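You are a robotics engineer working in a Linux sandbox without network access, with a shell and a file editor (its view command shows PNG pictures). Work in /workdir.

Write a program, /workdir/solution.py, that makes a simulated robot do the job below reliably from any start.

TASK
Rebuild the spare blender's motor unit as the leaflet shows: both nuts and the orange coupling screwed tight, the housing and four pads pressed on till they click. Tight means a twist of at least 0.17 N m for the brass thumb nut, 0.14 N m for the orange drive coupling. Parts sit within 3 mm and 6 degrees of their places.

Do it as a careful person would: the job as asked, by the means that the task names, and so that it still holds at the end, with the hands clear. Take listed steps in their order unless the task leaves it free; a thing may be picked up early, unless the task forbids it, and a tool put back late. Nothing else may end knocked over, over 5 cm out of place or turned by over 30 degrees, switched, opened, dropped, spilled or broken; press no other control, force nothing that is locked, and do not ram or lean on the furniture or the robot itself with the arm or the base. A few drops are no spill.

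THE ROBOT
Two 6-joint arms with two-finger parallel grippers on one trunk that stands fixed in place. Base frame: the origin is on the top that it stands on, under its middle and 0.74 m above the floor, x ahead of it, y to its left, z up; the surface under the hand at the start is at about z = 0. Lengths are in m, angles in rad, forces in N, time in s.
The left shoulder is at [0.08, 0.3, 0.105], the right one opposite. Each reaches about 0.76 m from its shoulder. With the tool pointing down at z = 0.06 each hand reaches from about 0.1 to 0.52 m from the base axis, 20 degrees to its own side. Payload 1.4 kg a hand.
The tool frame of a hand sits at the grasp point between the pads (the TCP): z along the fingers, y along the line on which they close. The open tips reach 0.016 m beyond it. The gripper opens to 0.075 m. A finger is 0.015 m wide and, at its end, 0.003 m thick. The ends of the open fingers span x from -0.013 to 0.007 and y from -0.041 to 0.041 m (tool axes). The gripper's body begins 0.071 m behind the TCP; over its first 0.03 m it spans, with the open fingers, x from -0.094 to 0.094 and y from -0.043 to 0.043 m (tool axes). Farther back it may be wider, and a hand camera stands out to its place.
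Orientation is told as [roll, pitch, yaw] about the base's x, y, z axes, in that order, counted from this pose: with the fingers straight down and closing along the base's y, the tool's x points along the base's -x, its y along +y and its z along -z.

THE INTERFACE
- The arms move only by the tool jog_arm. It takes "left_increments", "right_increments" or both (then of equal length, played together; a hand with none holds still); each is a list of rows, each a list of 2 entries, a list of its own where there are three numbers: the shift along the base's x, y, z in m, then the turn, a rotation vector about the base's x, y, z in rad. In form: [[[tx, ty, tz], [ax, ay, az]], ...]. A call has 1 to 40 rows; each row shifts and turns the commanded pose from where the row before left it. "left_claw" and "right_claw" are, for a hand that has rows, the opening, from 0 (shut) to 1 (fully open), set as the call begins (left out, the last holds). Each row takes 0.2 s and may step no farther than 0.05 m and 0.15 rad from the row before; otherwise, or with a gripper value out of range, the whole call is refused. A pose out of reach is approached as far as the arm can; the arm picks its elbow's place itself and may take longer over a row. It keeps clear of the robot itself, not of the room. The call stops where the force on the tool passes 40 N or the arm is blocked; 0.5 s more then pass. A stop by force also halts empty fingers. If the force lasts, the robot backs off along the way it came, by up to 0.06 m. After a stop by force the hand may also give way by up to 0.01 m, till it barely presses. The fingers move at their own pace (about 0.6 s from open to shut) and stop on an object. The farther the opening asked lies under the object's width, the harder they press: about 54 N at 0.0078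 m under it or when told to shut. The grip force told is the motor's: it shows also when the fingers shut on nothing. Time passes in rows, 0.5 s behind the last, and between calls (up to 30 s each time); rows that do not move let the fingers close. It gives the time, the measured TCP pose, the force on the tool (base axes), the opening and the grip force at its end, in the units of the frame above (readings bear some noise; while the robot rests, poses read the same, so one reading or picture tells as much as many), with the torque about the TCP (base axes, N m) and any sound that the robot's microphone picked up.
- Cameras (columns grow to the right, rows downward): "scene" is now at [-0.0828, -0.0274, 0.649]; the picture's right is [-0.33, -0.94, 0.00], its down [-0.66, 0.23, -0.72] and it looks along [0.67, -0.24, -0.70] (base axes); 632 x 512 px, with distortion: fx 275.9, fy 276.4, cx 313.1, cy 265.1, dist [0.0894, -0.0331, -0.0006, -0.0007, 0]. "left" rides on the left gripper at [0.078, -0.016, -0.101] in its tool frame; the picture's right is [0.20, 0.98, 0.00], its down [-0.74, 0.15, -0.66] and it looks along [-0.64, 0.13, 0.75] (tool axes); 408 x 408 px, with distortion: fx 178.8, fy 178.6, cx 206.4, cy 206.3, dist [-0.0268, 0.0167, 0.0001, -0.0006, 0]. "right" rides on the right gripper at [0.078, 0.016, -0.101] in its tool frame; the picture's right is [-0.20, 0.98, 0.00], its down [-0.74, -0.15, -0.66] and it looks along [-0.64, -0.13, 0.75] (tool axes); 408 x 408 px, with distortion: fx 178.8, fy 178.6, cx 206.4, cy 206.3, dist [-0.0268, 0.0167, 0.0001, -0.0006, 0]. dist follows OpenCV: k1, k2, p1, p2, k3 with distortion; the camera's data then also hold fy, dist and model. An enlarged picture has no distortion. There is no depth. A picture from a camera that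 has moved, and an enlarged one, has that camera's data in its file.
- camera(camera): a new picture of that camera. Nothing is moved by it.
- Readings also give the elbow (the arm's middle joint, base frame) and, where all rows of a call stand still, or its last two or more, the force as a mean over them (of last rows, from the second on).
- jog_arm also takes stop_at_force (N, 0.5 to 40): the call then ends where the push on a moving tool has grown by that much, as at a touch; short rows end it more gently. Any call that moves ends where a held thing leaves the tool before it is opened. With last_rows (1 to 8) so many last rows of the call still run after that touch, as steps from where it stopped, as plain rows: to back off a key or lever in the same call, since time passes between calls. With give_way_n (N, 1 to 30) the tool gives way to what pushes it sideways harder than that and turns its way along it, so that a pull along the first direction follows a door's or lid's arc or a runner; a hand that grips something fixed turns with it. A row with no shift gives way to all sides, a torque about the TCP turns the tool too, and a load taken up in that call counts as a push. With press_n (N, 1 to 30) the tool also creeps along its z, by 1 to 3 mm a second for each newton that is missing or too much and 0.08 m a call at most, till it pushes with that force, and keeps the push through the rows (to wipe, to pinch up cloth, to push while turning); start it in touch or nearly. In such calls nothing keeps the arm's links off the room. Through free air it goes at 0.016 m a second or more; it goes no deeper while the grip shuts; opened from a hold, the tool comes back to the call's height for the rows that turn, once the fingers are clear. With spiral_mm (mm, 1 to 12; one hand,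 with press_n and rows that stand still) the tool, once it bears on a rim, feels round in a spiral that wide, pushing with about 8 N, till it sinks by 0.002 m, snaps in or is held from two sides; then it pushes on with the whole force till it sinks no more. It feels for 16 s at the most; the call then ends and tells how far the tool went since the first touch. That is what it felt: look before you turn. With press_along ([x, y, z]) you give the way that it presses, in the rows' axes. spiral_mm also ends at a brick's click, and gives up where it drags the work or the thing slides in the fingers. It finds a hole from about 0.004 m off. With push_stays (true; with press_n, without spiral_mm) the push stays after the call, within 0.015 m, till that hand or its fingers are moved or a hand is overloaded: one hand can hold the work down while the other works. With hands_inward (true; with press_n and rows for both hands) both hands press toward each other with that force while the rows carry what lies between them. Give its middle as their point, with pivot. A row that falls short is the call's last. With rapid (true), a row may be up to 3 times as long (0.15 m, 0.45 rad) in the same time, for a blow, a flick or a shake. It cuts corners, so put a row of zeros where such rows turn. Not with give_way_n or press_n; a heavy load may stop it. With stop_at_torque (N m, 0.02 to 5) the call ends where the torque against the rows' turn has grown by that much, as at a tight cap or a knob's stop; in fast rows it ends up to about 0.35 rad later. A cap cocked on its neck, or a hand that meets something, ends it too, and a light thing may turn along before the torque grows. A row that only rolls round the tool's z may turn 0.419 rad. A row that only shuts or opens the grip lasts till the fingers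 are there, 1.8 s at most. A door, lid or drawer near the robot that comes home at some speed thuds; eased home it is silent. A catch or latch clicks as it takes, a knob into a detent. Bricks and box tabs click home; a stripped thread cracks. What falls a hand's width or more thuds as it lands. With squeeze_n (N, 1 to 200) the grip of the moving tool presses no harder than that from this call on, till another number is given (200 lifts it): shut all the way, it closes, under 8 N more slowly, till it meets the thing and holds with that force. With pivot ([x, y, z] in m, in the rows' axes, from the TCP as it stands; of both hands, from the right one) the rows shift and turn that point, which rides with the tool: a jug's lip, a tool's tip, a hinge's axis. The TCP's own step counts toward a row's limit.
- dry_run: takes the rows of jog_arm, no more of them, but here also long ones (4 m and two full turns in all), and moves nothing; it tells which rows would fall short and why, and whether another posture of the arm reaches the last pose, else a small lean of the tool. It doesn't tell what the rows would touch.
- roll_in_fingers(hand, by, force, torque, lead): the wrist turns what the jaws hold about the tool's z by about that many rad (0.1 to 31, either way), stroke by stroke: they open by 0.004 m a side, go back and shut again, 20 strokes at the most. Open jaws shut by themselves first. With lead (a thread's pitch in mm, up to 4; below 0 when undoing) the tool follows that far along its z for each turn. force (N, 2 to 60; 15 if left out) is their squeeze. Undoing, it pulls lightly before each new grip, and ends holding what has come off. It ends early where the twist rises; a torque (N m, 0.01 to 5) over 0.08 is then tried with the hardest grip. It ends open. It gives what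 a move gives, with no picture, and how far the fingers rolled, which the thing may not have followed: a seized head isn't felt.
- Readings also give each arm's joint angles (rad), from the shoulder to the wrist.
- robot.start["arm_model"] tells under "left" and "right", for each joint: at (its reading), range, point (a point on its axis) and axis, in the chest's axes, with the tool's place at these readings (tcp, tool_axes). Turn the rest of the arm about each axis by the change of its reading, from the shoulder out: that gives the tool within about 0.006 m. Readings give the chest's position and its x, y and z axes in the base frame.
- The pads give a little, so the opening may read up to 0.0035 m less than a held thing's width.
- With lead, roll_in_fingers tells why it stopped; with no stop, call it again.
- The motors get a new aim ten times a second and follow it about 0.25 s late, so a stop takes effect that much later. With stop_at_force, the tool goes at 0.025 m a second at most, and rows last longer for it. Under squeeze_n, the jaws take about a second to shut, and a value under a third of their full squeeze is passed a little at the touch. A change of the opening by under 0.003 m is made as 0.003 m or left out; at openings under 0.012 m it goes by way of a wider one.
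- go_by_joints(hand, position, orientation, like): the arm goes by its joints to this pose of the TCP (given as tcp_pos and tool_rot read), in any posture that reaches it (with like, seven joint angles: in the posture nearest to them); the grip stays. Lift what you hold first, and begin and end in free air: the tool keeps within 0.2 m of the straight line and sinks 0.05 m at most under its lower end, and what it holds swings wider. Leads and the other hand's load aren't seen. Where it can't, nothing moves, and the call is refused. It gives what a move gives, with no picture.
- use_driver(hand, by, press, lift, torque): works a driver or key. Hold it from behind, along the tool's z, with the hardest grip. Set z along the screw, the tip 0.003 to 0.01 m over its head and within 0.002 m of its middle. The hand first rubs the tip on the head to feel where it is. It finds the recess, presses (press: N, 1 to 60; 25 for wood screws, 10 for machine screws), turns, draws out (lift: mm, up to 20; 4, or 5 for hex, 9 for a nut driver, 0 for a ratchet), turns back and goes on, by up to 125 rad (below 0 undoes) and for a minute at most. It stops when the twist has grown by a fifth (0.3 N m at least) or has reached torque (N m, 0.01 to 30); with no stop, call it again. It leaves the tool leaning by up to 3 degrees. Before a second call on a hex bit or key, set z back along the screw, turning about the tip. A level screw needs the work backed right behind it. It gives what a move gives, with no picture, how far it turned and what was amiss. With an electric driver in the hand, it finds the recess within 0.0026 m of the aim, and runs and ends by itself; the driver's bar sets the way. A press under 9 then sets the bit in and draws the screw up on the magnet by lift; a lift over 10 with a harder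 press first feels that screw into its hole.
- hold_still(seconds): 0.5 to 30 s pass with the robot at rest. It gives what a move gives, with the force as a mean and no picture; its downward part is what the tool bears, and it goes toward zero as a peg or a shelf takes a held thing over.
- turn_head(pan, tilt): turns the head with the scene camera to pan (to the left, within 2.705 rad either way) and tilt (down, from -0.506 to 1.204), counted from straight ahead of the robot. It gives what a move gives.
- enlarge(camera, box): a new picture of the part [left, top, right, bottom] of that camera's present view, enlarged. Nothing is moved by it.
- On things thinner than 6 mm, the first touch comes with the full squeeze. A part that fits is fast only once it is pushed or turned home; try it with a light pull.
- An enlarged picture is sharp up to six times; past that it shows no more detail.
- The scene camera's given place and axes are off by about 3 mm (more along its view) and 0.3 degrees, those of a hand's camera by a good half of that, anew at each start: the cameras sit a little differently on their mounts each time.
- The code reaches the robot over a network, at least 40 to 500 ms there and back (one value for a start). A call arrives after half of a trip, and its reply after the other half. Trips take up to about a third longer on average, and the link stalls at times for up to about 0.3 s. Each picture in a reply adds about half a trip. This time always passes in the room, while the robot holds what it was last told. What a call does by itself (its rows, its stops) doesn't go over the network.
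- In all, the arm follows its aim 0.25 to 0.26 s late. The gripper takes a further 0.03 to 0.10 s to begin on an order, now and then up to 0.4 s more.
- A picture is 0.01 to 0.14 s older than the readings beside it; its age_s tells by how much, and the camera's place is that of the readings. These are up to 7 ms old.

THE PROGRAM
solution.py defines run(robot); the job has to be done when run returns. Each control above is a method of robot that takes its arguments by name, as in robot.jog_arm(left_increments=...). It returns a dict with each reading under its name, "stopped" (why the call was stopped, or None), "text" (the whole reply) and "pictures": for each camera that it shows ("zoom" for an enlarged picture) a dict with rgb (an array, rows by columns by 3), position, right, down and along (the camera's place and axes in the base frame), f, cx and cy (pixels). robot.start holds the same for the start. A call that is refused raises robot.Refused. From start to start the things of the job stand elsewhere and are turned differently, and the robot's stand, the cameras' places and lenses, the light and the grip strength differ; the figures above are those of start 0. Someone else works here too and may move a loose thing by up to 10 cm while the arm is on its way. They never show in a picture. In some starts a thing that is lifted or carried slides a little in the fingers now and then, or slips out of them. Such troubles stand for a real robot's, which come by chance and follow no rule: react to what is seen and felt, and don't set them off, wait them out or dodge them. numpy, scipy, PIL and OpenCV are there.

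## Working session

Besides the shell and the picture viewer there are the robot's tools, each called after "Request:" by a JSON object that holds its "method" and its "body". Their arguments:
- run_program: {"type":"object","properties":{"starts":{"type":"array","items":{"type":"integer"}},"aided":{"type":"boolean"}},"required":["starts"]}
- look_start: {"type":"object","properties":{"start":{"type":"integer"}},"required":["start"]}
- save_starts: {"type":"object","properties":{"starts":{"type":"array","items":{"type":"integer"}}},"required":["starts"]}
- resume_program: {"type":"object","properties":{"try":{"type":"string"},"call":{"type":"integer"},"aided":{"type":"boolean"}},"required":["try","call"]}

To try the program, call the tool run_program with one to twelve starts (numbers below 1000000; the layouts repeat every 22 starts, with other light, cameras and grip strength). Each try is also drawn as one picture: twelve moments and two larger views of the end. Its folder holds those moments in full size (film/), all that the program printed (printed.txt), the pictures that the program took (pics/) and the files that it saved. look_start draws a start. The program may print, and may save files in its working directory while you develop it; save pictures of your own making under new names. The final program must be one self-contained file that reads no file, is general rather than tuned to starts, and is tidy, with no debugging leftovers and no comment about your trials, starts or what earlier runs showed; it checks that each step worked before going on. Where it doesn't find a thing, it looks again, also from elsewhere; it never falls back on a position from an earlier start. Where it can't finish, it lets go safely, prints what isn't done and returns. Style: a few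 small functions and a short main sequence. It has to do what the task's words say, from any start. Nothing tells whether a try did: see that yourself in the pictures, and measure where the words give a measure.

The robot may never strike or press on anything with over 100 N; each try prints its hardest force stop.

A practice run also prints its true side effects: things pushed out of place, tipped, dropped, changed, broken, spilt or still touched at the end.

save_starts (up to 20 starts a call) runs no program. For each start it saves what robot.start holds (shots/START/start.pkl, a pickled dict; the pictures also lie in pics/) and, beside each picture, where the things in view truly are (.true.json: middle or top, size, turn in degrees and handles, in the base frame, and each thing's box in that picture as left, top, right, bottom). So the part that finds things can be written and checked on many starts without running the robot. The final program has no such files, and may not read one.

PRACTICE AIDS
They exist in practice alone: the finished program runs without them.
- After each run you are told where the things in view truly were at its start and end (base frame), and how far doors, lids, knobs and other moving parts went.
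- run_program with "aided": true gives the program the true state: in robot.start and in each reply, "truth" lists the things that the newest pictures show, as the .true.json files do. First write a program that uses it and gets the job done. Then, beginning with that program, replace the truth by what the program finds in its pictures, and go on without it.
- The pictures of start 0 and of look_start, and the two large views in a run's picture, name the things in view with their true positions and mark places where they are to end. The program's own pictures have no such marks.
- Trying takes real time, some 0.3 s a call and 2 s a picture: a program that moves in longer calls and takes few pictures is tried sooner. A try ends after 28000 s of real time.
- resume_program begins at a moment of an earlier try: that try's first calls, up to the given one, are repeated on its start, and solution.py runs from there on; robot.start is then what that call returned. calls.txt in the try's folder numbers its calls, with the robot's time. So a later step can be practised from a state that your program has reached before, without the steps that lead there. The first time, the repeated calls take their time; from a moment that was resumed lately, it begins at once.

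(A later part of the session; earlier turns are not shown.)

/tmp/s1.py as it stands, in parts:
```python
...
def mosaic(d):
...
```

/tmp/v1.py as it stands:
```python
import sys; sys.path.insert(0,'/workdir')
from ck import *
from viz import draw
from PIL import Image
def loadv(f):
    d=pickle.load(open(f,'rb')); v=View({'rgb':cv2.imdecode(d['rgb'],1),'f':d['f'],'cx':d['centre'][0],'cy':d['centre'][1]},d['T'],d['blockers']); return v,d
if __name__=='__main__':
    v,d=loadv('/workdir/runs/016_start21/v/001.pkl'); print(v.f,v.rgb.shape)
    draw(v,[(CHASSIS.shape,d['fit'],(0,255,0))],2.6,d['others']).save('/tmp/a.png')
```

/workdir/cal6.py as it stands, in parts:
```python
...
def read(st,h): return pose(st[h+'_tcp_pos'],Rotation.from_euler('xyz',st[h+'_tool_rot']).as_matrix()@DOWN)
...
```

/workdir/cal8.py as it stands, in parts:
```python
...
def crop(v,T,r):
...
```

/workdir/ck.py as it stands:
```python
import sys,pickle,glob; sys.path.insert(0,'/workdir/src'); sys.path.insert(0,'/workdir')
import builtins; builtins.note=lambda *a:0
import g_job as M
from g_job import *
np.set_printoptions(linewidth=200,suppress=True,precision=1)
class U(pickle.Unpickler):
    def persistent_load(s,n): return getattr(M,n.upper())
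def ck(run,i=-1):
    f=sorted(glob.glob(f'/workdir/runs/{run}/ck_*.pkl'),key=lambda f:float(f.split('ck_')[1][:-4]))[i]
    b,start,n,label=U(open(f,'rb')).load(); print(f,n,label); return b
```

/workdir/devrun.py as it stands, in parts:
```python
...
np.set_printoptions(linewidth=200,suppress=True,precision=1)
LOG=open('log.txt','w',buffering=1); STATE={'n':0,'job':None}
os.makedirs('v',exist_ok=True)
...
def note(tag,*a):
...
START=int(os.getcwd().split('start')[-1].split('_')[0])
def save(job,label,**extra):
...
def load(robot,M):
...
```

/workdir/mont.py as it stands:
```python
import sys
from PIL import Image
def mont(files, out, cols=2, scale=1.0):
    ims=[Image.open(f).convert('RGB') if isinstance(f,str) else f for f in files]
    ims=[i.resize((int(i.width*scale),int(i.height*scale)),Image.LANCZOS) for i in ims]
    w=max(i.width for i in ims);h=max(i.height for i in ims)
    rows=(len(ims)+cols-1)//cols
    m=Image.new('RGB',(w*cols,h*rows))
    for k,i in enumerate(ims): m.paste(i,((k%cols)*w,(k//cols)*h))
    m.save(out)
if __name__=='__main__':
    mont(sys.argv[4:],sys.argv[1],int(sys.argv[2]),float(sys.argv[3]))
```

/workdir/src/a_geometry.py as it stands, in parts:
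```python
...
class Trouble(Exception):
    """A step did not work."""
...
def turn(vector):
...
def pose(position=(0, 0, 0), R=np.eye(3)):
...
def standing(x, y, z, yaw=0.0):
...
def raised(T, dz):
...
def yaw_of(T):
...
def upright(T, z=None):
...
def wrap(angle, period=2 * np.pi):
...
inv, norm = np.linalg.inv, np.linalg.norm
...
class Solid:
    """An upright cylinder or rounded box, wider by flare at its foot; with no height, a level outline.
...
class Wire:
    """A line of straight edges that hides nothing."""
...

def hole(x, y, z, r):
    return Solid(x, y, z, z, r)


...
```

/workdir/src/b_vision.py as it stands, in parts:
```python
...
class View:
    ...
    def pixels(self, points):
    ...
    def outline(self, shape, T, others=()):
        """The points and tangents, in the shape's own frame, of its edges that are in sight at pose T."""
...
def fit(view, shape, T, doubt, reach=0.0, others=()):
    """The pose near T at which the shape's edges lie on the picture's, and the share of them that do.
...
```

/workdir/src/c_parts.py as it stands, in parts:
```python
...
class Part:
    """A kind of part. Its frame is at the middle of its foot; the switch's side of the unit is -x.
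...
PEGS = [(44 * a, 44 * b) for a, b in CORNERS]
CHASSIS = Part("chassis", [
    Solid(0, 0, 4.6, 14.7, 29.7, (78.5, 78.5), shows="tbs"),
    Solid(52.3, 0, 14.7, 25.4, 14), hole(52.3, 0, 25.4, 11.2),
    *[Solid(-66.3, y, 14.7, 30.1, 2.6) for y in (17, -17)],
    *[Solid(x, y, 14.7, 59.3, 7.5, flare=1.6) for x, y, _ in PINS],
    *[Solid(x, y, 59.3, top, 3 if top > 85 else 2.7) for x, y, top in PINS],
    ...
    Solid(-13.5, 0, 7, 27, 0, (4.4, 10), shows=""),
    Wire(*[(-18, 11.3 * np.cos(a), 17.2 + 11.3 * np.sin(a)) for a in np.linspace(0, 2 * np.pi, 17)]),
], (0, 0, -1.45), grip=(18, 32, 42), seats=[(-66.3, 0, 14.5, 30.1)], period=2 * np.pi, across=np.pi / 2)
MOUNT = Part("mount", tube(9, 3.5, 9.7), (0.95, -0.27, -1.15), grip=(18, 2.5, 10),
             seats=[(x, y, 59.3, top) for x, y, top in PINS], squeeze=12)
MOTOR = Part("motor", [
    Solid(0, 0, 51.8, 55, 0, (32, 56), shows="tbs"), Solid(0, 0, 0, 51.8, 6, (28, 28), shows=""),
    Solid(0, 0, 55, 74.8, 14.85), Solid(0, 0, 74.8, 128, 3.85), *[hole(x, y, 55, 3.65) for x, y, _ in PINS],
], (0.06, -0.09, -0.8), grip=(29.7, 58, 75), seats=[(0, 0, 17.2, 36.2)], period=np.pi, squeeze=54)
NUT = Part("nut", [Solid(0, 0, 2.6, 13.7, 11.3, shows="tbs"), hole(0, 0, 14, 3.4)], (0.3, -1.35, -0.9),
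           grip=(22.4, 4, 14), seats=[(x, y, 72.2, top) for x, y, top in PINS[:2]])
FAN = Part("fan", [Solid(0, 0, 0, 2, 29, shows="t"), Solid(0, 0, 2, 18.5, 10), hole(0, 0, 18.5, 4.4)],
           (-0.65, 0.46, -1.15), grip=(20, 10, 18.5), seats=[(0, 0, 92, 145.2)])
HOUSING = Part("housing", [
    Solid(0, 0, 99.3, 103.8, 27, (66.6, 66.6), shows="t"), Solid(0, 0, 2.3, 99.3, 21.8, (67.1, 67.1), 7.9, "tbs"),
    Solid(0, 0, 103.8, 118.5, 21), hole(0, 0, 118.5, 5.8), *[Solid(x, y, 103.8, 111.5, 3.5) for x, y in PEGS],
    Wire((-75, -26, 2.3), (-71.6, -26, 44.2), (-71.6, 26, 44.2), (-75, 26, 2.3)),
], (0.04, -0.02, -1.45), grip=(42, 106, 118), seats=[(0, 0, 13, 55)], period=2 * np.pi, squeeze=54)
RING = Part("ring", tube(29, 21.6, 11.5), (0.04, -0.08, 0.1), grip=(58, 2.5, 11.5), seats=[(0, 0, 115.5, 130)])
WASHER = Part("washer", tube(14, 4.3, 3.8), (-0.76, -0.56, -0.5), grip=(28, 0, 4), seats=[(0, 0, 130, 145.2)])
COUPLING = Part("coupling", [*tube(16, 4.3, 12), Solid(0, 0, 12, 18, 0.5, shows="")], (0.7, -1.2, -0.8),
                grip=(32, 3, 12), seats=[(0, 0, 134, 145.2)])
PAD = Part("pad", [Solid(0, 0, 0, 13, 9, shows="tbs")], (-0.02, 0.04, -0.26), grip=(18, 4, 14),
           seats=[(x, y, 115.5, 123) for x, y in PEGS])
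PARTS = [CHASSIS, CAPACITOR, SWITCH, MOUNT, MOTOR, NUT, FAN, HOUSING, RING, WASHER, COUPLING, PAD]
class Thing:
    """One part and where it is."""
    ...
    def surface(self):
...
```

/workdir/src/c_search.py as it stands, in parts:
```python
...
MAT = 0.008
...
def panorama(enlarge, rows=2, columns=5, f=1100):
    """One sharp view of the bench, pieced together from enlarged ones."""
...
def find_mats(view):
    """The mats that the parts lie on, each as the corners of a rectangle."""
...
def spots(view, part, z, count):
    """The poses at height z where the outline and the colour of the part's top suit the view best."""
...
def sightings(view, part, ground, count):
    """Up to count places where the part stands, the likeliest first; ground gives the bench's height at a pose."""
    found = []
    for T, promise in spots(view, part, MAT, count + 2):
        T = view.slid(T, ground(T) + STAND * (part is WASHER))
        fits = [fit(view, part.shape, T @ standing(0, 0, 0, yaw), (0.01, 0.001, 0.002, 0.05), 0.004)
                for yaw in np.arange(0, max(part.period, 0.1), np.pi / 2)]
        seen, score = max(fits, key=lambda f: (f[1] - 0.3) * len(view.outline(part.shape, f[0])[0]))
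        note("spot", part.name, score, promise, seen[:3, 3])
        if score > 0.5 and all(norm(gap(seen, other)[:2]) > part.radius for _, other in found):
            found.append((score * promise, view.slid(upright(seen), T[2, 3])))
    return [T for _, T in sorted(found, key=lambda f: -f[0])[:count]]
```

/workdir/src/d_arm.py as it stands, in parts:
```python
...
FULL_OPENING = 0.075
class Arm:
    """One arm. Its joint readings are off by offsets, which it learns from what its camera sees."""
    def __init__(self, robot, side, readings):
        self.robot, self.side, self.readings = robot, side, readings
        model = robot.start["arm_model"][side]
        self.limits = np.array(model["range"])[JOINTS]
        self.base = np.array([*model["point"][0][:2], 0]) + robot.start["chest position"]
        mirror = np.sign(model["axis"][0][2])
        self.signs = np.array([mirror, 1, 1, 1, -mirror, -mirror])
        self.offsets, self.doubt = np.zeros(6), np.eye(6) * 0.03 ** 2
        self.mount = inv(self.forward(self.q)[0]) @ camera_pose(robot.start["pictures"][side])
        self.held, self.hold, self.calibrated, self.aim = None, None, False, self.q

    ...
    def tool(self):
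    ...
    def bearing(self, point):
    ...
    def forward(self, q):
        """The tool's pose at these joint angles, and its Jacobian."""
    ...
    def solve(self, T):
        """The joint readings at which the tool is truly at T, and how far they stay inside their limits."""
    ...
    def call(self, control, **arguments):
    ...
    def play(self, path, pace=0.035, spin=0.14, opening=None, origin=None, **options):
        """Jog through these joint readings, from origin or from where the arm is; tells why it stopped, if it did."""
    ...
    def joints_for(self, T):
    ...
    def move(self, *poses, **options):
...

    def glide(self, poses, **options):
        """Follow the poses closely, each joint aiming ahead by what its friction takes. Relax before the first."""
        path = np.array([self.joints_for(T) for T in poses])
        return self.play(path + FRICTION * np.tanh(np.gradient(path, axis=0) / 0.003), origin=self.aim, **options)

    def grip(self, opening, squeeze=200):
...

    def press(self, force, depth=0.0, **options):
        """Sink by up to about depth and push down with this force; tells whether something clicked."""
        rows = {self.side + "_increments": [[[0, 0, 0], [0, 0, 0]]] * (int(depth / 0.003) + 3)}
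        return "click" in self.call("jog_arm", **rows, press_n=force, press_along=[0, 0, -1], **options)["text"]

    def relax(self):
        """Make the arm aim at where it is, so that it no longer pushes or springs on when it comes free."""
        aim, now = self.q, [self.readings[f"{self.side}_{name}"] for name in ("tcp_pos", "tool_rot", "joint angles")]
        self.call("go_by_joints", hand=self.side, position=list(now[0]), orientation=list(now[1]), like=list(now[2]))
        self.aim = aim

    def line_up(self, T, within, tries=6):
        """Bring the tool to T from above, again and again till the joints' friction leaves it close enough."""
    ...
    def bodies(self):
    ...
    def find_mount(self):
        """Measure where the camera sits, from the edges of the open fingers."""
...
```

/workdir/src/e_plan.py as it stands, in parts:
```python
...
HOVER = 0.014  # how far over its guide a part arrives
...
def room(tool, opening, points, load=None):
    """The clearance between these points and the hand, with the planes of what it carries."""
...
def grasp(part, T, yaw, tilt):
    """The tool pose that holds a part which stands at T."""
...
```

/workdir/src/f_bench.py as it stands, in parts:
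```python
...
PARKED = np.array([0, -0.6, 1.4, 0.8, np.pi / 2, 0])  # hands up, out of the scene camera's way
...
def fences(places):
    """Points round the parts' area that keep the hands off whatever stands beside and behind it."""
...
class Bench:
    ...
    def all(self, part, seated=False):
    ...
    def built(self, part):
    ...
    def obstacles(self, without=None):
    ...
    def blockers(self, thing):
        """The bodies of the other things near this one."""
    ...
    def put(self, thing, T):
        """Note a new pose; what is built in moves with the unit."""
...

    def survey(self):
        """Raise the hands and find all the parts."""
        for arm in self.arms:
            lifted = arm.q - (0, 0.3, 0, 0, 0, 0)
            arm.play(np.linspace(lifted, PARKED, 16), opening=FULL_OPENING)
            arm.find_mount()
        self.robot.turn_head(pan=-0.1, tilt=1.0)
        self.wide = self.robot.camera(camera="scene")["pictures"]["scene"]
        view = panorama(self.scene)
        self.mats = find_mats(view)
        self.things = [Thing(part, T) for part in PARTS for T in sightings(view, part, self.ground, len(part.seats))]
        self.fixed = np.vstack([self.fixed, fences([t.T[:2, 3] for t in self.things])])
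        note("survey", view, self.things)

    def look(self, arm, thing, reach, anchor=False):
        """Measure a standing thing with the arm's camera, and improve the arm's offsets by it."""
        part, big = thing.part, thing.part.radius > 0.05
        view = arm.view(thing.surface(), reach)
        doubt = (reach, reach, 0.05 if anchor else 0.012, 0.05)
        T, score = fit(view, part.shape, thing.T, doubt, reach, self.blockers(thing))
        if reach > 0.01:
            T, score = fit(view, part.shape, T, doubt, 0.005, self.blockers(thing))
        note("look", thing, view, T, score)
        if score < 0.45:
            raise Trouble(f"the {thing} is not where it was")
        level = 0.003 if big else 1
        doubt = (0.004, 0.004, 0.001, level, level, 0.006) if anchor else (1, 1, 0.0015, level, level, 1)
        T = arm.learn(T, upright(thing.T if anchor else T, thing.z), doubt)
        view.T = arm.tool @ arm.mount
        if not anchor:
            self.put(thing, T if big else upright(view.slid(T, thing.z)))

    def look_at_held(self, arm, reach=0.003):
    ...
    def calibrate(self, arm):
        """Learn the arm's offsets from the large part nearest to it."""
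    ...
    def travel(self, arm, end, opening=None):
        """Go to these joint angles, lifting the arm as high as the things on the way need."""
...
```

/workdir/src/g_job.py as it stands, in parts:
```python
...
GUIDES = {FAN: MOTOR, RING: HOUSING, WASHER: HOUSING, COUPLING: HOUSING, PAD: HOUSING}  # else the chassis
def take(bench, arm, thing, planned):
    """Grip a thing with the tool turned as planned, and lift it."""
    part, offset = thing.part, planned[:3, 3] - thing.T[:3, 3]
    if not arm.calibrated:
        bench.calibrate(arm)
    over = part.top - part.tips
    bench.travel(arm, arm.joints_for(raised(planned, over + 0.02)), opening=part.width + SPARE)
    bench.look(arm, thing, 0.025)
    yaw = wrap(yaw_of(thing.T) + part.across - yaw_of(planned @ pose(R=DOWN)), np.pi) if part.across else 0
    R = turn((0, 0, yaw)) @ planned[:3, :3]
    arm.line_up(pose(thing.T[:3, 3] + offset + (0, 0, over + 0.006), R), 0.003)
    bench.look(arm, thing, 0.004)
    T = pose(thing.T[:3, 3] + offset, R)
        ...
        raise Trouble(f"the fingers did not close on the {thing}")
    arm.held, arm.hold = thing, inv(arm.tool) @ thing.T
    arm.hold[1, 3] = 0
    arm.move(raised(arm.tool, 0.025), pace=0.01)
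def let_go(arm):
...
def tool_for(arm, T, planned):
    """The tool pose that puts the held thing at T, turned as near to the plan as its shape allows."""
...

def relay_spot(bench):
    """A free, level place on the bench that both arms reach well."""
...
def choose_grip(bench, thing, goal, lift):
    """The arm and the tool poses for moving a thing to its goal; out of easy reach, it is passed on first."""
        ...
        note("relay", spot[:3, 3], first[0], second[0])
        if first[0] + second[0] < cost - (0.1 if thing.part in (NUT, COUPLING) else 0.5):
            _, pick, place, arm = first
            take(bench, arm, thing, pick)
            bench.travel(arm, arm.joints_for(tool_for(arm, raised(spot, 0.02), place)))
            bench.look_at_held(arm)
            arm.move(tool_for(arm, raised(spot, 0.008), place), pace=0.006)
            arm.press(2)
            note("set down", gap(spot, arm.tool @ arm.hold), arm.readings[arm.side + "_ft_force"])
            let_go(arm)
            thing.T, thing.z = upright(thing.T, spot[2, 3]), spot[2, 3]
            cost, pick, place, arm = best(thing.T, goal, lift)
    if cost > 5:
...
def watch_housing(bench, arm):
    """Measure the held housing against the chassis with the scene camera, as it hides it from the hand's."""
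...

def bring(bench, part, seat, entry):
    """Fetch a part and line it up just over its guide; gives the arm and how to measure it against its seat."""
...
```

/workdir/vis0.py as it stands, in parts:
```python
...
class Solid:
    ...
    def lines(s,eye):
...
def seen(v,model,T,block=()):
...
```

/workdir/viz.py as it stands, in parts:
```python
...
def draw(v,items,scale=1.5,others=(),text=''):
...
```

```bash
cd /workdir
python3 - <<'E'
s=open('src/d_arm.py').read()
old=s[s.index('    def press('):s.index('    def glide(')] if s.index('    def press(')<s.index('    def glide(') else s[s.index('    def press('):s.index('    def relax(')]
new='''    def press(self, force, seconds, **options):
        """Sink and push down with this force; gives the reply."""
        rows = {self.side + "_increments": [[[0, 0, 0], [0, 0, 0]]] * round(seconds / 0.2)}
        return self.call("jog_arm", **rows, press_n=force, press_along=[0, 0, -1], **options)

'''
s=s.replace(old,new)
open('src/d_arm.py','w').write(s)

s=open('src/c_parts.py').read()
s=s.replace("NUT = Part(\"nut\", [Solid(0, 0, 2.6, 13.7, 11.3, shows=\"tbs\")","NUT = Part(\"nut\", [Solid(0, 0, 2.6, 13.7, 11.15, shows=\"tbs\")")
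s=s.replace("seats=[(x, y, 115.5, 123) for x, y in PEGS])","seats=[(x, y, 116.8, 124.5) for x, y in PEGS], squeeze=40)")
s=s.replace("seats=[(0, 0, 115.5, 130)])","seats=[(0, 0, 116.8, 131.5)])").replace("seats=[(0, 0, 130, 145.2)])","seats=[(0, 0, 131.5, 145.2)])").replace("seats=[(0, 0, 134, 145.2)])","seats=[(0, 0, 135.3, 145.2)])")
open('src/c_parts.py','w').write(s)

s=open('src/f_bench.py').read()
old=s[s.index('    def survey('):s.index('    def look(')]
new='''    def park(self):
        for arm in self.arms:
            if self.things:
                self.travel(arm, PARKED, FULL_OPENING)
            else:
                arm.play(np.linspace(arm.q - (0, 0.3, 0, 0, 0, 0), PARKED, 16), opening=FULL_OPENING)
                arm.find_mount()

    def survey(self):
        """Raise the hands, and find the unit and all the parts that are still to be built in."""
        self.park()
        self.robot.turn_head(pan=-0.1, tilt=1.0)
        self.wide = self.robot.camera(camera="scene")["pictures"]["scene"]
        view, first = panorama(self.scene), not self.things
        self.mats = self.mats or find_mats(view)
        self.things = [t for t in self.things if t.seated]
        self.find_unit(view)
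        view.blockers += [b for t in self.things for b in t.bodies()]
        for part in PARTS[1:]:
            wanted = len(part.seats) - len(self.all(part, seated=True))
            self.things += [Thing(part, T) for T in sightings(view, part, self.ground, wanted)]
        if first:
            self.fixed = np.vstack([self.fixed, fences([t.T[:2, 3] for t in self.things])])
        note("survey", view, self.things)

    def find_unit(self, view):
        """Find the chassis, or the housing once that covers it."""
        cover = (self.all(HOUSING, seated=True) or self.things or [Thing(CHASSIS, np.eye(4))])[0]
        for T in sightings(view, cover.part, lambda T: cover.z, 1):
            self.things = self.things or [cover]
            return self.put(cover, T)
        raise Trouble(f"the {cover} is not in sight")

'''
s=s.replace(old,new)
open('src/f_bench.py','w').write(s)

s=open('src/c_search.py').read()
s=s.replace("in spots(view, part, MAT, count + 2):","in spots(view, part, MAT, count + 2) if count else ():")
open('src/c_search.py','w').write(s)

s=open('src/g_job.py').read()
s=s[:s.index('def bring(')]
s=s.replace('''            bench.travel(arm, arm.joints_for(tool_for(arm, raised(spot, 0.02), place)))
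            bench.look_at_held(arm)
            arm.move(tool_for(arm, raised(spot, 0.008), place), pace=0.006)
            arm.press(2)
            note("set down", gap(spot, arm.tool @ arm.hold), arm.readings[arm.side + "_ft_force"])
            let_go(arm)
            thing.T, thing.z = upright(thing.T, spot[2, 3]), spot[2, 3]
''','''            set_down(bench, arm, spot, place)
''').replace("cost - (0.1 if thing.part in (NUT, COUPLING) else 0.5)","cost - 0.5")
s=s.replace('''def relay_spot(''','''def set_down(bench, arm, spot, planned):
    """Stand the held thing on the bench."""
    thing = arm.held
    bench.travel(arm, arm.joints_for(tool_for(arm, raised(spot, 0.02), planned)))
    arm.move(tool_for(arm, raised(spot, 0.008), planned), pace=0.006)
    arm.move(tool_for(arm, raised(spot, -0.006), planned), pace=0.004)
    note("set down", gap(spot, arm.tool @ arm.hold), arm.readings[arm.side + "_ft_force"])
    arm.relax()
    let_go(arm)
    thing.T, thing.z = upright(thing.T, spot[2, 3]), spot[2, 3]


def relay_spot(''')
s=s.replace('''    arm.held, arm.hold = thing, inv(arm.tool) @ thing.T
''','''    arm.held, arm.hold, arm.taken_at = thing, inv(arm.tool) @ thing.T, (thing.T, T)
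''')
open('src/g_job.py','w').write(s)
E
cat > src/h_build.py <<'E'
from g_job import *  # dev


# ---------------------------------------------------------------- building parts in

THREADS = {NUT: (0.006, 0.3), COUPLING: (0.005, 0.25)}  # the way that it screws down, and the twist to give it
SNAPS = {HOUSING: 0.002, PAD: 0.002}  # how far over its seat it waits for the push


class Fitting:
    """One part on the way to its seat."""

    def __init__(self, bench, part, seat, entry):
        self.bench, self.part, self.seat, self.entry = bench, part, seat, entry
        self.rest = THREADS[part][0] if part in THREADS else SNAPS.get(part, 0)
        self.thing = self.arm = self.planned = None

    @property
    def goal(self):
        return self.bench.built(CHASSIS).T @ self.seat

    @property
    def guide(self):
        return self.bench.built(GUIDES.get(self.part, CHASSIS))

    def over(self, height):
        """The tool pose that holds the part so high over its seat."""
        return tool_for(self.arm, self.goal @ pose((0, 0, height)), self.planned)

    def height(self):
        return gap(self.over(0), self.arm.tool)[2]

    def measure(self, reach):
        if self.part is HOUSING:
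            return watch_housing(self.bench, self.arm)
        self.bench.look(self.arm, self.guide, reach)
        self.bench.look_at_held(self.arm)

    def bring(self):
        """Fetch the part and hold it just over its guide."""
        loose = self.bench.all(self.part)
        if not loose:
            raise Trouble(f"no {self.part.name} is in sight")
        self.thing = min(loose, key=lambda t: norm(gap(t.T, self.goal)[:2]))
        lift = {MOTOR: 0.082, HOUSING: 0.14}.get(self.part, self.entry + HOVER)
        self.arm, pick, self.planned = choose_grip(self.bench, self.thing, self.goal, lift)
        take(self.bench, self.arm, self.thing, pick)
        self.bench.travel(self.arm, self.arm.joints_for(self.over(lift)))
        self.measure(0.025)
        if lift > self.entry + HOVER:
            self.arm.line_up(self.over(lift - 0.003), 0.0015)
            self.measure(0.004)
            self.arm.move(self.over(self.entry + 0.01), pace=0.008)
            self.measure(0.004)

    def lower(self):
        """Slide the part down its guide, feeling round where it catches; tells whether it came to rest."""
        arm = self.arm
        arm.line_up(self.over(self.entry + 0.005), 0.001)
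        self.measure(0.003)
        arm.line_up(self.over(self.entry + 0.002), 0.0007)
        for level in (self.entry - 0.007, self.rest - 0.003):
            if self.height() > max(level, self.rest) + 0.001:
                arm.move(raised(arm.tool, level - self.height()), pace=0.005)
                note("lowered", self.thing, "to", level, "at", self.miss(), arm.readings[arm.side + "_ft_force"])
            if self.height() > max(level, self.rest) + 0.004:
                arm.relax()
                found = arm.press(5, 0.6, spiral_mm=4)["stopped"]
                note("SPIRAL", self.thing, "at", self.miss())
                if not found:
                    arm.relax()
                    break
        self.measure(0.004)
        note("SEEN", self.thing, self.miss(), gap(self.over(0), arm.tool)[3:])
        return self.height() < self.rest + 0.004

    def miss(self):  # dev
        return turn((0, 0, -yaw_of(self.arm.tool @ pose(R=DOWN)))) @ gap(self.over(0), self.arm.tool)[:3]  # dev

    def push_home(self):
        """Push till the part clicks."""
        for force in (10, 20, 30):
            reply = self.arm.press(force, 3)
            note("pushed", force, self.miss(), gap(self.over(0), self.arm.tool)[3:], reply[self.arm.side + "_ft_force"])
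            if "click" in reply["text"]:
                return self.arm.relax()
        self.arm.relax()
        raise Trouble(f"the {self.thing} did not click")

    def insert(self):
        for _ in range(3):
            if self.lower():
                break
            self.arm.move(raised(self.arm.tool, self.entry + 0.015 - self.height()), pace=0.008)
        else:
            raise Trouble(f"the {self.thing} does not go on")
        if self.part in SNAPS:
            self.push_home()
        let_go(self.arm)
        self.thing.T, self.thing.z, self.thing.seated = self.goal, self.seat[2, 3], True

    def check(self):
        """Look whether the part lies on its seat."""
        thing, arm = self.thing, self.arm
        view = arm.view(thing.surface())
        T, score = fit(view, self.part.shape, thing.T, (0.002, 0.002, 0.03, 0.03), 0.004, self.bench.blockers(thing))
        note("CHECK", thing, view, T, score)


# ---------------------------------------------------------------- screwing

def widest_stroke(arm, part, foot, points):
    """The longest run of grips round the part, anticlockwise, that the arm can swing through freely."""
    def free(T):
        return arm.solve(T)[1] > 0.08 and room(T, part.width + 0.012, points) > 0.004

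    yaws = arm.bearing(foot[:3, 3]) + np.arange(-2, 2.05, 0.1)
    runs = [(tilt, list(run)) for tilt in (0, 0.1, 0.2, 0.3)
            for ok, run in itertools.groupby(yaws, lambda yaw: free(grasp(part, foot, yaw, tilt))) if ok]
    return max([(run[-1] - run[0] - 4 * tilt, tilt, run[0], run[-1]) for tilt, run in runs], default=(-9,))


def screw(fitting):
    """Run the part down its thread in quick strokes, then tighten it slowly with the hardest grip."""
    bench, part = fitting.bench, fitting.part
    way, twist = THREADS[part]
    points = bench.obstacles(fitting.thing)
    points = points[points[:, 2] > fitting.goal[2, 3] + part.top]
    plans = {arm: widest_stroke(arm, part, raised(fitting.goal, way / 3), points) for arm in bench.arms}
    arm = fitting.arm = max(plans, key=lambda a: plans[a][0] + 0.5 * (a is fitting.arm))
    note("strokes", arm.side, str(plans[arm]))
    if len(plans[arm]) < 4:
        raise Trouble(f"no arm can turn the {part.name}")
    _, tilt, end, start = plans[arm]
    wide = part.width + 0.012

    def grip_at(yaw, dz=0.0):
        return grasp(part, raised(fitting.goal, way / 3 + dz), yaw, tilt)

    def swing(a, b, dz, step=0.4, **options):
        yaws = np.linspace(a, b, int(abs(b - a) / step) + 2)
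        return arm.glide([grip_at(yaw, dz) for yaw in yaws], spin=0.44, rapid=step > 0.15, **options)

    def reach_back():
        yaw = start + wrap(yaw_of(arm.tool @ pose(R=DOWN)) - start + np.pi / 2) - np.pi / 2
        swing(yaw, start, 0, opening=wide)

    if not arm.calibrated:
        bench.calibrate(arm)
    bench.travel(arm, arm.joints_for(grip_at(start, 0.025)), wide)
    bench.look(arm, fitting.guide, 0.015)
    arm.relax()
    arm.glide([grip_at(start, dz) for dz in (0.02, 0.01, 0)], squeeze_n=200)
    for stroke in range(int(70 / (start - end))):
        stopped = swing(start, end, -0.004, opening=part.width - 0.004, stop_at_torque=0.12)
        note("stroke", stroke, gap(grip_at(end), arm.tool)[:3], arm.readings[arm.side + "_moment"], arm.opening)
        if stopped or arm.readings[arm.side + "_moment"][2] > 0.2:
            arm.grip(wide)
            reach_back()
            arm.grip(0)
            stopped = swing(start, end, 0, 0.06, stop_at_torque=twist)
            note("tighten", gap(grip_at(start), arm.tool), arm.readings[arm.side + "_moment"], arm.opening)
            if "torque" in stopped:
                arm.grip(wide)
                return arm.move(raised(arm.tool, 0.03), pace=0.01)
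        reach_back()
    arm.move(raised(arm.tool, 0.03), pace=0.01)
    raise Trouble(f"the {part.name} does not come tight")


# ---------------------------------------------------------------- the job

def free_hands(bench):
    """Put back what the hands hold, and open them."""
    for arm in bench.arms:
        if arm.held and arm.opening > arm.held.part.width / 3:
            arm.move(raised(arm.tool, 0.03), pace=0.01)
            set_down(bench, arm, *arm.taken_at)
        arm.held = None


def build_in(bench, part, seat, entry):
    """Fit one part; after trouble, look the bench over and try again."""
    for tries_left in range(3, -1, -1):
        fitting = Fitting(bench, part, seat, entry)
        try:
            fitting.bring()
            fitting.insert()
            break
        except Trouble as trouble:
            note("TROUBLE", str(trouble))
            if not tries_left:
                raise
            free_hands(bench)
            bench.survey()
    if part in THREADS:
        screw(fitting)
    fitting.check()
E
python3 - <<'E'
s=open('/workdir/src/d_arm.py').read()
s=s.replace("self.held, self.hold, self.calibrated, self.aim = None, None, False, self.q","self.calibrated, self.aim = False, self.q\n        self.held = self.hold = self.taken_at = None")
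open('/workdir/src/d_arm.py','w').write(s)
E
sed -i 's/import g_job as M/import h_build as M/; s/from g_job import \*/from h_build import */' ck.py; cat /tmp/s3.py
```

```text
import sys; sys.path.insert(0,'/tmp')
from s1 import mosaic,pickle,time
from c_search import *
import c_search as M, builtins
from devtruth import *
L=[]; builtins.note=lambda *a:L.append(a)
for k in (0,1,2,6,11,15,21):
    d=pickle.load(open(f'/workdir/runs/011_start{k}/survey.pkl','rb')); v=mosaic(d); t0=time.time()
    mats=find_mats(v); ground=lambda T:MAT*any(cv2.pointPolygonTest(m,tuple(T[:2,3]),False)>0 for m in mats)
    th=things_of(d['truth'],M); out=[]; found=[]
    for p in PARTS:
        L.clear(); f=sightings(v,p,ground,len(p.seats)); found+=[(p.name,T) for T in f]
        e=[min((gap(t.T,T) for t in th if t.part is p),key=lambda g:norm(g[:2]),default=np.zeros(6)) for T in f]
        sc=sorted([l[2] for l in L],reverse=True)+[0]
        out.append('%s %d/%d %.2f/%.2f %.0f,%.0f'%(p.name[:4],len(f),len(p.seats),sc[len(p.seats)-1],sc[len(p.seats)],1000*min(norm(g[:3]) for g in e),1000*wrap(e[0][5],p.period) if p.period else 0))
    print(k,'%.0fs'%(time.time()-t0),' | '.join(out)); print('   ',[np.round(m*1000).astype(int).tolist() for m in mats])
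    pickle.dump((found,mats),open(f'/workdir/runs/011_start{k}/found.pkl','wb'))
```

```bash
cd /workdir && export OMP_NUM_THREADS=1 OPENBLAS_NUM_THREADS=1 && python3 /tmp/s3.py | grep -v '^    ' | cut -c1-330; cp /tmp/s3.py /tmp/s1.py /tmp/c1.py /tmp/p1.py /tmp/v1.py /workdir/pics/ 2>/dev/null
```

```text
0 12s chas 1/1 0.77/0.19 3,4 | capa 1/1 0.99/0.32 3,0 | swit 1/1 0.91/0.32 3,-6 | moun 4/4 0.97/0.56 3,0 | moto 1/1 0.80/0.34 3,-4 | nut 2/2 0.74/0.55 3,0 | fan 1/1 0.92/0.00 3,0 | hous 1/1 0.84/0.29 3,10 | ring 1/1 0.93/0.20 4,0 | wash 1/1 0.93/0.46 5,0 | coup 1/1 0.79/0.44 0,0 | pad 4/4 0.82/0.32 4,0
1 14s chas 1/1 0.75/0.15 3,2 | capa 1/1 0.98/0.34 2,0 | swit 1/1 0.90/0.20 2,-2 | moun 4/4 0.94/0.00 1,0 | moto 1/1 0.83/0.32 3,-3 | nut 2/2 0.78/0.53 2,0 | fan 1/1 0.92/0.00 2,0 | hous 1/1 0.85/0.30 6,-1 | ring 1/1 0.95/0.17 4,0 | wash 1/1 0.97/0.45 6,0 | coup 1/1 0.82/0.45 0,0 | pad 4/4 0.77/0.60 3,0
2 13s chas 1/1 0.80/0.17 11,6 | capa 1/1 0.89/0.21 9,0 | swit 1/1 0.82/0.44 9,-10 | moun 4/4 1.00/0.44 8,0 | moto 1/1 0.76/0.23 12,1 | nut 2/2 0.75/0.40 10,0 | fan 1/1 0.90/0.00 11,0 | hous 1/1 0.87/0.43 14,-2 | ring 1/1 0.88/0.27 10,0 | wash 1/1 0.91/0.00 12,0 | coup 1/1 0.88/0.00 0,0 | pad 4/4 0.81/0.44 10,0
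6 14s chas 1/1 0.78/0.17 8,-1 | capa 1/1 0.99/0.35 7,0 | swit 1/1 0.86/0.46 8,-1 | moun 4/4 0.99/0.44 7,0 | moto 1/1 0.84/0.28 8,-1 | nut 2/2 0.74/0.47 7,0 | fan 1/1 0.91/0.00 8,0 | hous 1/1 0.81/0.28 9,1 | ring 1/1 0.91/0.24 9,0 | wash 1/1 0.86/0.00 9,0 | coup 1/1 0.91/0.00 0,0 | pad 4/4 0.81/0.43 7,0
11 13s chas 1/1 0.81/0.22 8,-1 | capa 1/1 0.95/0.38 7,0 | swit 1/1 0.90/0.33 7,-3 | moun 4/4 1.00/0.55 7,0 | moto 1/1 0.83/0.24 10,-2 | nut 2/2 0.77/0.62 8,0 | fan 1/1 0.92/0.00 9,0 | hous 1/1 0.84/0.43 8,5 | ring 1/1 0.90/0.31 6,0 | wash 1/1 0.87/0.38 6,0 | coup 1/1 0.88/0.00 0,0 | pad 4/4 0.82/0.20 6,0
15 13s chas 1/1 0.83/0.27 3,-0 | capa 1/1 0.92/0.33 3,0 | swit 1/1 0.84/0.49 2,-8 | moun 4/4 0.98/0.46 3,0 | moto 1/1 0.81/0.37 3,-6 | nut 2/2 0.76/0.45 3,0 | fan 1/1 0.93/0.00 3,0 | hous 1/1 0.84/0.33 5,-1576 | ring 1/1 0.92/0.24 4,0 | wash 1/1 0.85/0.00 5,0 | coup 1/1 0.89/0.00 0,0 | pad 4/4 0.72/0.42 3,0
21 10s chas 1/1 0.79/0.17 4,0 | capa 1/1 0.93/0.35 4,0 | swit 1/1 0.83/0.33 3,2 | moun 4/4 1.00/0.45 4,0 | moto 1/1 0.82/0.36 3,-5 | nut 2/2 0.79/0.61 4,0 | fan 1/1 0.92/0.00 5,0 | hous 1/1 0.83/0.24 5,-1572 | ring 1/1 0.92/0.24 5,0 | wash 1/1 0.88/0.00 5,0 | coup 1/1 0.92/0.00 0,0 | pad 4/4 0.80/0.19 5,0
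```

```bash
cd /workdir && export OMP_NUM_THREADS=1 OPENBLAS_NUM_THREADS=1 && cat > /tmp/s4.py <<'E'
import sys; sys.path.insert(0,'/tmp'); sys.path.insert(0,'/workdir')
from s1 import mosaic,pickle
from c_search import *
from viz import draw,mont
import builtins; builtins.note=lambda *a:0
ims=[]
for k in (0,2,15,21):
    d=pickle.load(open(f'/workdir/runs/011_start{k}/survey.pkl','rb')); v=mosaic(d)
    T=dict(pickle.load(open(f'/workdir/runs/011_start{k}/found.pkl','rb'))[0])['housing']
    if k>10: T=T@standing(0,0,0,np.pi/2)
    for yaw in np.arange(4)*np.pi/2:
        X,s=fit(v,HOUSING.shape,T@standing(0,0,0,yaw),(0.01,0.001,0.002,0.05),0.004); n=len(v.outline(HOUSING.shape,X)[0]); print(k,round(s,3),n,round((s-0.3)*n))
    u=v.pixels(T[:3,3]+(0,0,0.06)); im=draw(v,[(HOUSING.shape,T,(0,255,0))],1.0).crop((u[0]-200,u[1]-200,u[0]+200,u[1]+200)); ims.append(im)
mont(ims,'/tmp/a.png',4)
E
python3 /tmp/s4.py
```

```text
0 0.846 830 453
0 0.812 661 339
0 0.812 661 339
0 0.722 830 350
2 0.87 831 474
2 0.833 663 353
2 0.833 663 353
2 0.762 832 384
15 0.838 832 447
15 0.846 663 362
15 0.846 663 362
15 0.843 832 451
21 0.832 832 442
21 0.837 663 356
21 0.837 663 356
21 0.832 832 442
```

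View /tmp/a.png

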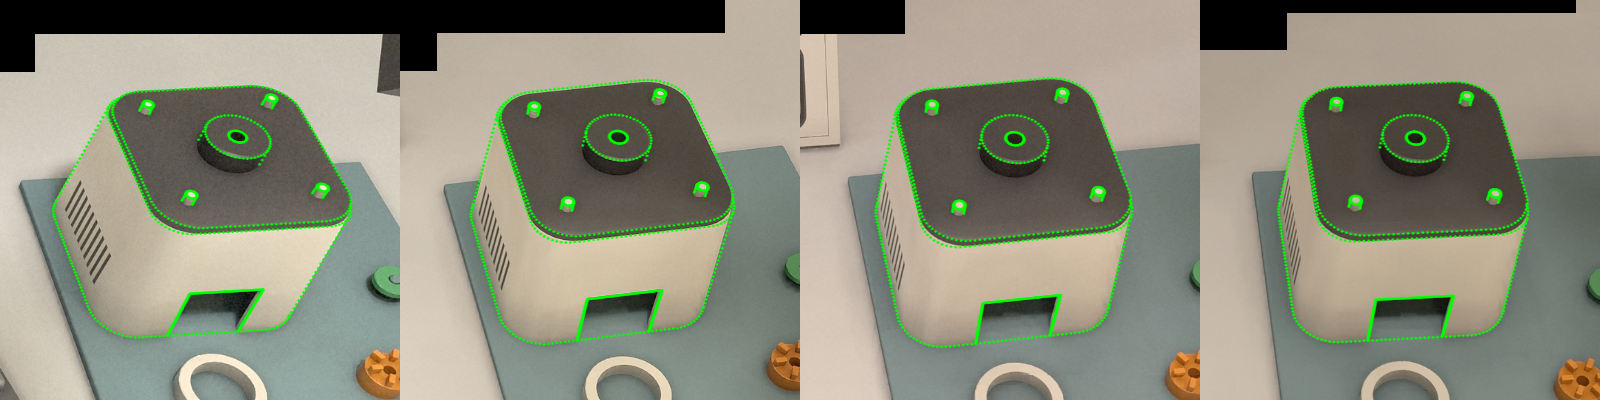

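```bash
cd /workdir && export OMP_NUM_THREADS=1 OPENBLAS_NUM_THREADS=1 && python3 - <<'E'
s=open('src/a_geometry.py').read()
s=s.replace('''def hole(''','''class Mark(Wire):
    """A line on a shape's -x face, which counts only where that face is seen fairly squarely."""

    def edges(self, eye):
        return self.lines if self.lines[0][0][0, 0] - eye[0] > 0.25 * norm(eye) else []


def hole(''')
open('src/a_geometry.py','w').write(s)
s=open('src/c_parts.py').read()
s=s.replace("    Wire(*[(-18,","    Mark(*[(-18,").replace("    Wire((-75,","    Mark((-75,")
open('src/c_parts.py','w').write(s)
E
python3 /tmp/s4.py | tail -8;  python3 /tmp/s3.py | grep -v '^    ' | sed 's/.*\(swit[^|]*\).*\(hous[^|]*\).*/\1 \2/'
cat > solution.py <<'E'
import sys,traceback; sys.path.insert(0,'/workdir')
from devrun import *
import h_build as M
from h_build import *
PLAN={0:[HOUSING,RING,PAD],21:[HOUSING,RING,PAD],1:[MOUNT,MOTOR,FAN,HOUSING,WASHER,COUPLING],6:[MOUNT,MOTOR,FAN,HOUSING,WASHER,COUPLING]}
def run(robot):
    robot,b,label=load(robot,M)
    try:
        if b is None:
            b=STATE['job']=Bench(robot); b.survey()
        for part in PLAN[START]:
            if part in(HOUSING,PAD,COUPLING): save(b,'before '+part.name)
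            for seat,entry in part.seats[len(b.all(part,True)):]:
                build_in(b,part,seat,entry); truth(b,part)
    except Exception: note('CRASH',traceback.format_exc())
E
cat >> devrun.py <<'E'
def truth(b,part):
    r=b.robot.camera(camera='scene').get('truth',[]); arm=min(b.arms,key=lambda a:a.tool[2,3])
    r=r+b.robot.camera(camera=arm.side).get('truth',[]); C=b.built(STATE['M'].CHASSIS).T; seen=[]
    for t in r:
        n=t['name'].split()[-1]
        if (n=='chassis' or part.name in t['name']) and np.linalg.norm(np.array(t['centre'][:2])-C[:2,3])<0.09 and t['centre'] not in seen:
            seen.append(t['centre']); note('   TRUE',n,str([t['centre'][:2],t['foot_top_z'],t['yaw'],t['tilt']]))
E
sed -i 's/^LOG=open/LOG=open/' devrun.py
```

```text
15 0.838 832 447
15 0.846 663 362
15 0.846 663 362
15 0.846 663 362
21 0.832 832 442
21 0.837 663 356
21 0.837 663 356
21 0.837 663 356
swit 1/1 0.91/0.34 3,-6  hous 1/1 0.84/0.29 3,10 
swit 1/1 0.90/0.20 2,-2  hous 1/1 0.85/0.30 6,-1 
swit 1/1 0.82/0.44 9,-10  hous 1/1 0.87/0.45 14,-2 
swit 1/1 0.86/0.43 8,-1  hous 1/1 0.81/0.28 9,1 
swit 1/1 0.90/0.33 7,-3  hous 1/1 0.84/0.43 8,5 
swit 1/1 0.84/0.53 2,-8  hous 1/1 0.84/0.33 5,-6 
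swit 1/1 0.83/0.33 3,2  hous 1/1 0.83/0.24 5,-2 
```

Request:
{"method": "run_program", "body": {"starts": [0,21,1,6], "aided": true}}

```text
start 0: the program ran to its end; ended at 91 s after 50 calls; force stops 0; side effects: bd housing is still touched; picture: runs/019_start0/film.png
truly, at the start (base frame, m): blender chassis middle [0.353, -0.216, 0.044], turned -78.0 degrees; speed switch block middle [0.366, 0.033, 0.029], turned -88.0 degrees; yellow capacitor middle [0.368, 0.113, 0.029], turned -88.0 degrees; red rubber mount middle [0.281, 0.18, 0.013], turned -88.0 degrees; red rubber mount middle [0.283, 0.12, 0.013], turned -88.0 degrees; red rubber mount middle [0.285, 0.06, 0.013], turned -88.0 degrees; red rubber mount middle [0.287, 0.0, 0.013], turned -88.0 degrees; blender motor middle [0.47, 0.056, 0.072], turned -88.0 degrees; blue cooling fan middle [0.471, 0.196, 0.018], turned -88.0 degrees; cream seat ring middle [0.312, -0.442, 0.014], turned -92.0 degrees; green washer middle [0.393, -0.604, 0.018], turned -92.0 degrees; brass thumb nut middle [0.365, 0.223, 0.015], turned -88.0 degrees; brass thumb nut middle [0.367, 0.168, 0.015], turned -88.0 degrees; cream housing middle [0.442, -0.455, 0.067], turned -92.0 degrees; grey jug pad middle [0.253, -0.395, 0.016], turned -92.0 degrees; grey jug pad middle [0.252, -0.455, 0.016], turned -92.0 degrees
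truly, at the end (base frame, m): blender chassis middle [0.401, -0.436, 0.057], turned -96.0 degrees; speed switch block middle [0.366, 0.033, 0.029], turned -88.0 degrees; yellow capacitor middle [0.368, 0.113, 0.029], turned -88.0 degrees; red rubber mount middle [0.281, 0.18, 0.013], turned -88.0 degrees; red rubber mount middle [0.283, 0.12, 0.013], turned -88.0 degrees; red rubber mount middle [0.285, 0.06, 0.013], turned -88.0 degrees; red rubber mount middle [0.287, 0.0, 0.013], turned -88.0 degrees; blender motor middle [0.47, 0.056, 0.072], turned -88.0 degrees; blue cooling fan middle [0.471, 0.196, 0.018], turned -88.0 degrees; cream seat ring middle [0.315, -0.443, 0.015], turned -92.0 degrees; green washer middle [0.395, -0.605, 0.018], turned -92.0 degrees; brass thumb nut middle [0.365, 0.223, 0.015], turned -88.0 degrees; brass thumb nut middle [0.367, 0.168, 0.015], turned -88.0 degrees; cream housing middle [0.402, -0.437, 0.086], turned -95.0 degrees; grey jug pad middle [0.256, -0.397, 0.016], turned -92.0 degrees; grey jug pad middle [0.254, -0.457, 0.016], turned -92.0 degrees

start 21: the program ran to its end; ended at 475 s after 240 calls; force stops 1, the hardest at 40 N; side effects: bd housing is still touched; picture: runs/019_start21/film.png
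truly, at the start (base frame, m): blender chassis middle [0.334, 0.078, 0.044], turned -112.0 degrees; speed switch block middle [0.301, 0.294, 0.029], turned -89.0 degrees; yellow capacitor middle [0.303, 0.374, 0.029], turned -89.0 degrees; red rubber mount middle [0.217, 0.442, 0.013], turned -89.0 degrees; red rubber mount middle [0.218, 0.382, 0.013], turned -89.0 degrees; red rubber mount middle [0.219, 0.322, 0.013], turned -89.0 degrees; red rubber mount middle [0.221, 0.262, 0.013], turned -89.0 degrees; blender motor middle [0.406, 0.316, 0.072], turned -88.0 degrees; blue cooling fan middle [0.407, 0.456, 0.018], turned -89.0 degrees; cream seat ring middle [0.278, -0.191, 0.014], turned -92.0 degrees; green washer middle [0.357, -0.354, 0.018], turned -92.0 degrees; brass thumb nut middle [0.301, 0.484, 0.015], turned -89.0 degrees; brass thumb nut middle [0.302, 0.429, 0.015], turned -89.0 degrees; cream housing middle [0.407, -0.207, 0.067], turned -92.0 degrees; grey jug pad middle [0.22, -0.144, 0.016], turned -92.0 degrees; grey jug pad middle [0.217, -0.204, 0.016], turned -92.0 degrees
truly, at the end (base frame, m): blender chassis middle [0.351, 0.099, 0.044], turned -114.0 degrees; speed switch block middle [0.301, 0.294, 0.029], turned -89.0 degrees; yellow capacitor middle [0.303, 0.374, 0.029], turned -89.0 degrees; red rubber mount middle [0.217, 0.442, 0.013], turned -89.0 degrees; red rubber mount middle [0.218, 0.382, 0.013], turned -89.0 degrees; red rubber mount middle [0.219, 0.322, 0.013], turned -89.0 degrees; red rubber mount middle [0.221, 0.262, 0.013], turned -89.0 degrees; blender motor middle [0.406, 0.316, 0.072], turned -88.0 degrees; blue cooling fan middle [0.407, 0.456, 0.018], turned -89.0 degrees; cream seat ring middle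 [0.273, -0.185, 0.014], turned -92.0 degrees; green washer middle [0.357, -0.354, 0.018], turned -92.0 degrees; brass thumb nut middle [0.301, 0.484, 0.015], turned -89.0 degrees; brass thumb nut middle [0.302, 0.429, 0.015], turned -89.0 degrees; cream housing middle [0.352, 0.096, 0.077], turned -114.0 degrees; grey jug pad middle [0.22, -0.144, 0.016], turned -92.0 degrees; grey jug pad middle [0.217, -0.204, 0.016], turned -92.0 degrees

start 1: the program ran to its end; ended at 247 s after 186 calls; force stops 0; side effects: none; picture: runs/019_start1/film.png
truly, at the start (base frame, m): blender chassis middle [0.348, -0.219, 0.044], turned -97.0 degrees; speed switch block middle [0.36, 0.04, 0.029], turned -90.0 degrees; yellow capacitor middle [0.364, 0.12, 0.029], turned -90.0 degrees; red rubber mount middle [0.279, 0.189, 0.013], turned -90.0 degrees; red rubber mount middle [0.279, 0.129, 0.013], turned -90.0 degrees; red rubber mount middle [0.279, 0.069, 0.013], turned -90.0 degrees; red rubber mount middle [0.28, 0.009, 0.013], turned -90.0 degrees; blender motor middle [0.464, 0.06, 0.072], turned -90.0 degrees; blue cooling fan middle [0.469, 0.2, 0.018], turned -90.0 degrees; cream seat ring middle [0.319, -0.44, 0.014], turned -90.0 degrees; green washer middle [0.404, -0.599, 0.018], turned -90.0 degrees; brass thumb nut middle [0.363, 0.23, 0.015], turned -90.0 degrees; brass thumb nut middle [0.364, 0.175, 0.015], turned -90.0 degrees; cream housing middle [0.449, -0.449, 0.067], turned -90.0 degrees; grey jug pad middle [0.259, -0.395, 0.016], turned -90.0 degrees; grey jug pad middle [0.259, -0.455, 0.016], turned -90.0 degrees
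truly, at the end (base frame, m): blender chassis middle [0.348, -0.219, 0.044], turned -97.0 degrees; speed switch block middle [0.36, 0.04, 0.029], turned -90.0 degrees; yellow capacitor middle [0.364, 0.12, 0.029], turned -90.0 degrees; blender motor middle [0.347, -0.22, 0.082], turned -97.0 degrees; blue cooling fan middle [0.469, 0.2, 0.018], turned -90.0 degrees; cream seat ring middle [0.319, -0.44, 0.014], turned -90.0 degrees; green washer middle [0.404, -0.599, 0.018], turned -90.0 degrees; brass thumb nut middle [0.363, 0.23, 0.015], turned -90.0 degrees; brass thumb nut middle [0.364, 0.175, 0.015], turned -90.0 degrees; cream housing middle [0.449, -0.449, 0.067], turned -90.0 degrees; grey jug pad middle [0.259, -0.395, 0.016], turned -90.0 degrees; grey jug pad middle [0.259, -0.455, 0.016], turned -90.0 degrees; grey jug pad middle [0.259, -0.515, 0.016], turned -90.0 degrees; grey jug pad middle [0.259, -0.575, 0.016], turned -90.0 degrees; orange drive coupling middle [0.324, -0.56, 0.017], turned -90.0 degrees; small teal t-shirt middle [0.374, 0.35, 0.039], its own corners (two of the hem, then the upper outer ends) [[0.363, 0.414, 0.005], [0.372, 0.357, 0.005], [0.263, 0.313, 0.005], [0.444, 0.402, 0.005]], the middle of its top edge [0.347, 0.303, 0.012], 16% lying open

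start 6: the program ran to its end; ended at 425 s after 245 calls; force stops 1, the hardest at 42 N; side effects: none; picture: runs/019_start6/film.png
truly, at the start (base frame, m): blender chassis middle [0.302, 0.103, 0.044], turned -101.0 degrees; speed switch block middle [0.292, 0.289, 0.029], turned -94.0 degrees; yellow capacitor middle [0.302, 0.368, 0.029], turned -94.0 degrees; red rubber mount middle [0.221, 0.444, 0.013], turned -94.0 degrees; red rubber mount middle [0.217, 0.384, 0.013], turned -94.0 degrees; red rubber mount middle [0.214, 0.324, 0.013], turned -94.0 degrees; red rubber mount middle [0.21, 0.264, 0.013], turned -94.0 degrees; blender motor middle [0.398, 0.302, 0.072], turned -94.0 degrees; blue cooling fan middle [0.412, 0.441, 0.018], turned -94.0 degrees; cream seat ring middle [0.28, -0.176, 0.014], turned -92.0 degrees; green washer middle [0.361, -0.339, 0.018], turned -92.0 degrees; brass thumb nut middle [0.309, 0.478, 0.015], turned -94.0 degrees; brass thumb nut middle [0.305, 0.423, 0.015], turned -94.0 degrees; cream housing middle [0.41, -0.19, 0.067], turned -92.0 degrees; grey jug pad middle [0.222, -0.13, 0.016], turned -92.0 degrees; grey jug pad middle [0.22, -0.19, 0.016], turned -92.0 degrees
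truly, at the end (base frame, m): blender chassis middle [0.303, 0.103, 0.044], turned -101.0 degrees; speed switch block middle [0.292, 0.288, 0.029], turned -94.0 degrees; yellow capacitor middle [0.302, 0.368, 0.029], turned -94.0 degrees; red rubber mount middle [0.289, 0.153, 0.063], turned -145.0 degrees; red rubber mount middle [0.272, 0.062, 0.063], turned -91.0 degrees; blender motor middle [0.302, 0.103, 0.082], turned -100.0 degrees; blue cooling fan middle [0.302, 0.103, 0.102], turned -143.0 degrees; cream seat ring middle [0.28, -0.176, 0.014], turned -92.0 degrees; green washer middle [0.361, -0.339, 0.018], turned -92.0 degrees; brass thumb nut middle [0.309, 0.478, 0.015], turned -94.0 degrees; brass thumb nut middle [0.305, 0.423, 0.015], turned -94.0 degrees; cream housing middle [0.429, -0.197, 0.067], turned -90.0 degrees; grey jug pad middle [0.222, -0.13, 0.016], turned -92.0 degrees; grey jug pad middle [0.22, -0.19, 0.016], turned -92.0 degrees; grey jug pad middle [0.218, -0.25, 0.016], turned -92.0 degrees; grey jug pad middle [0.217, -0.309, 0.016], turned -92.0 degrees
```

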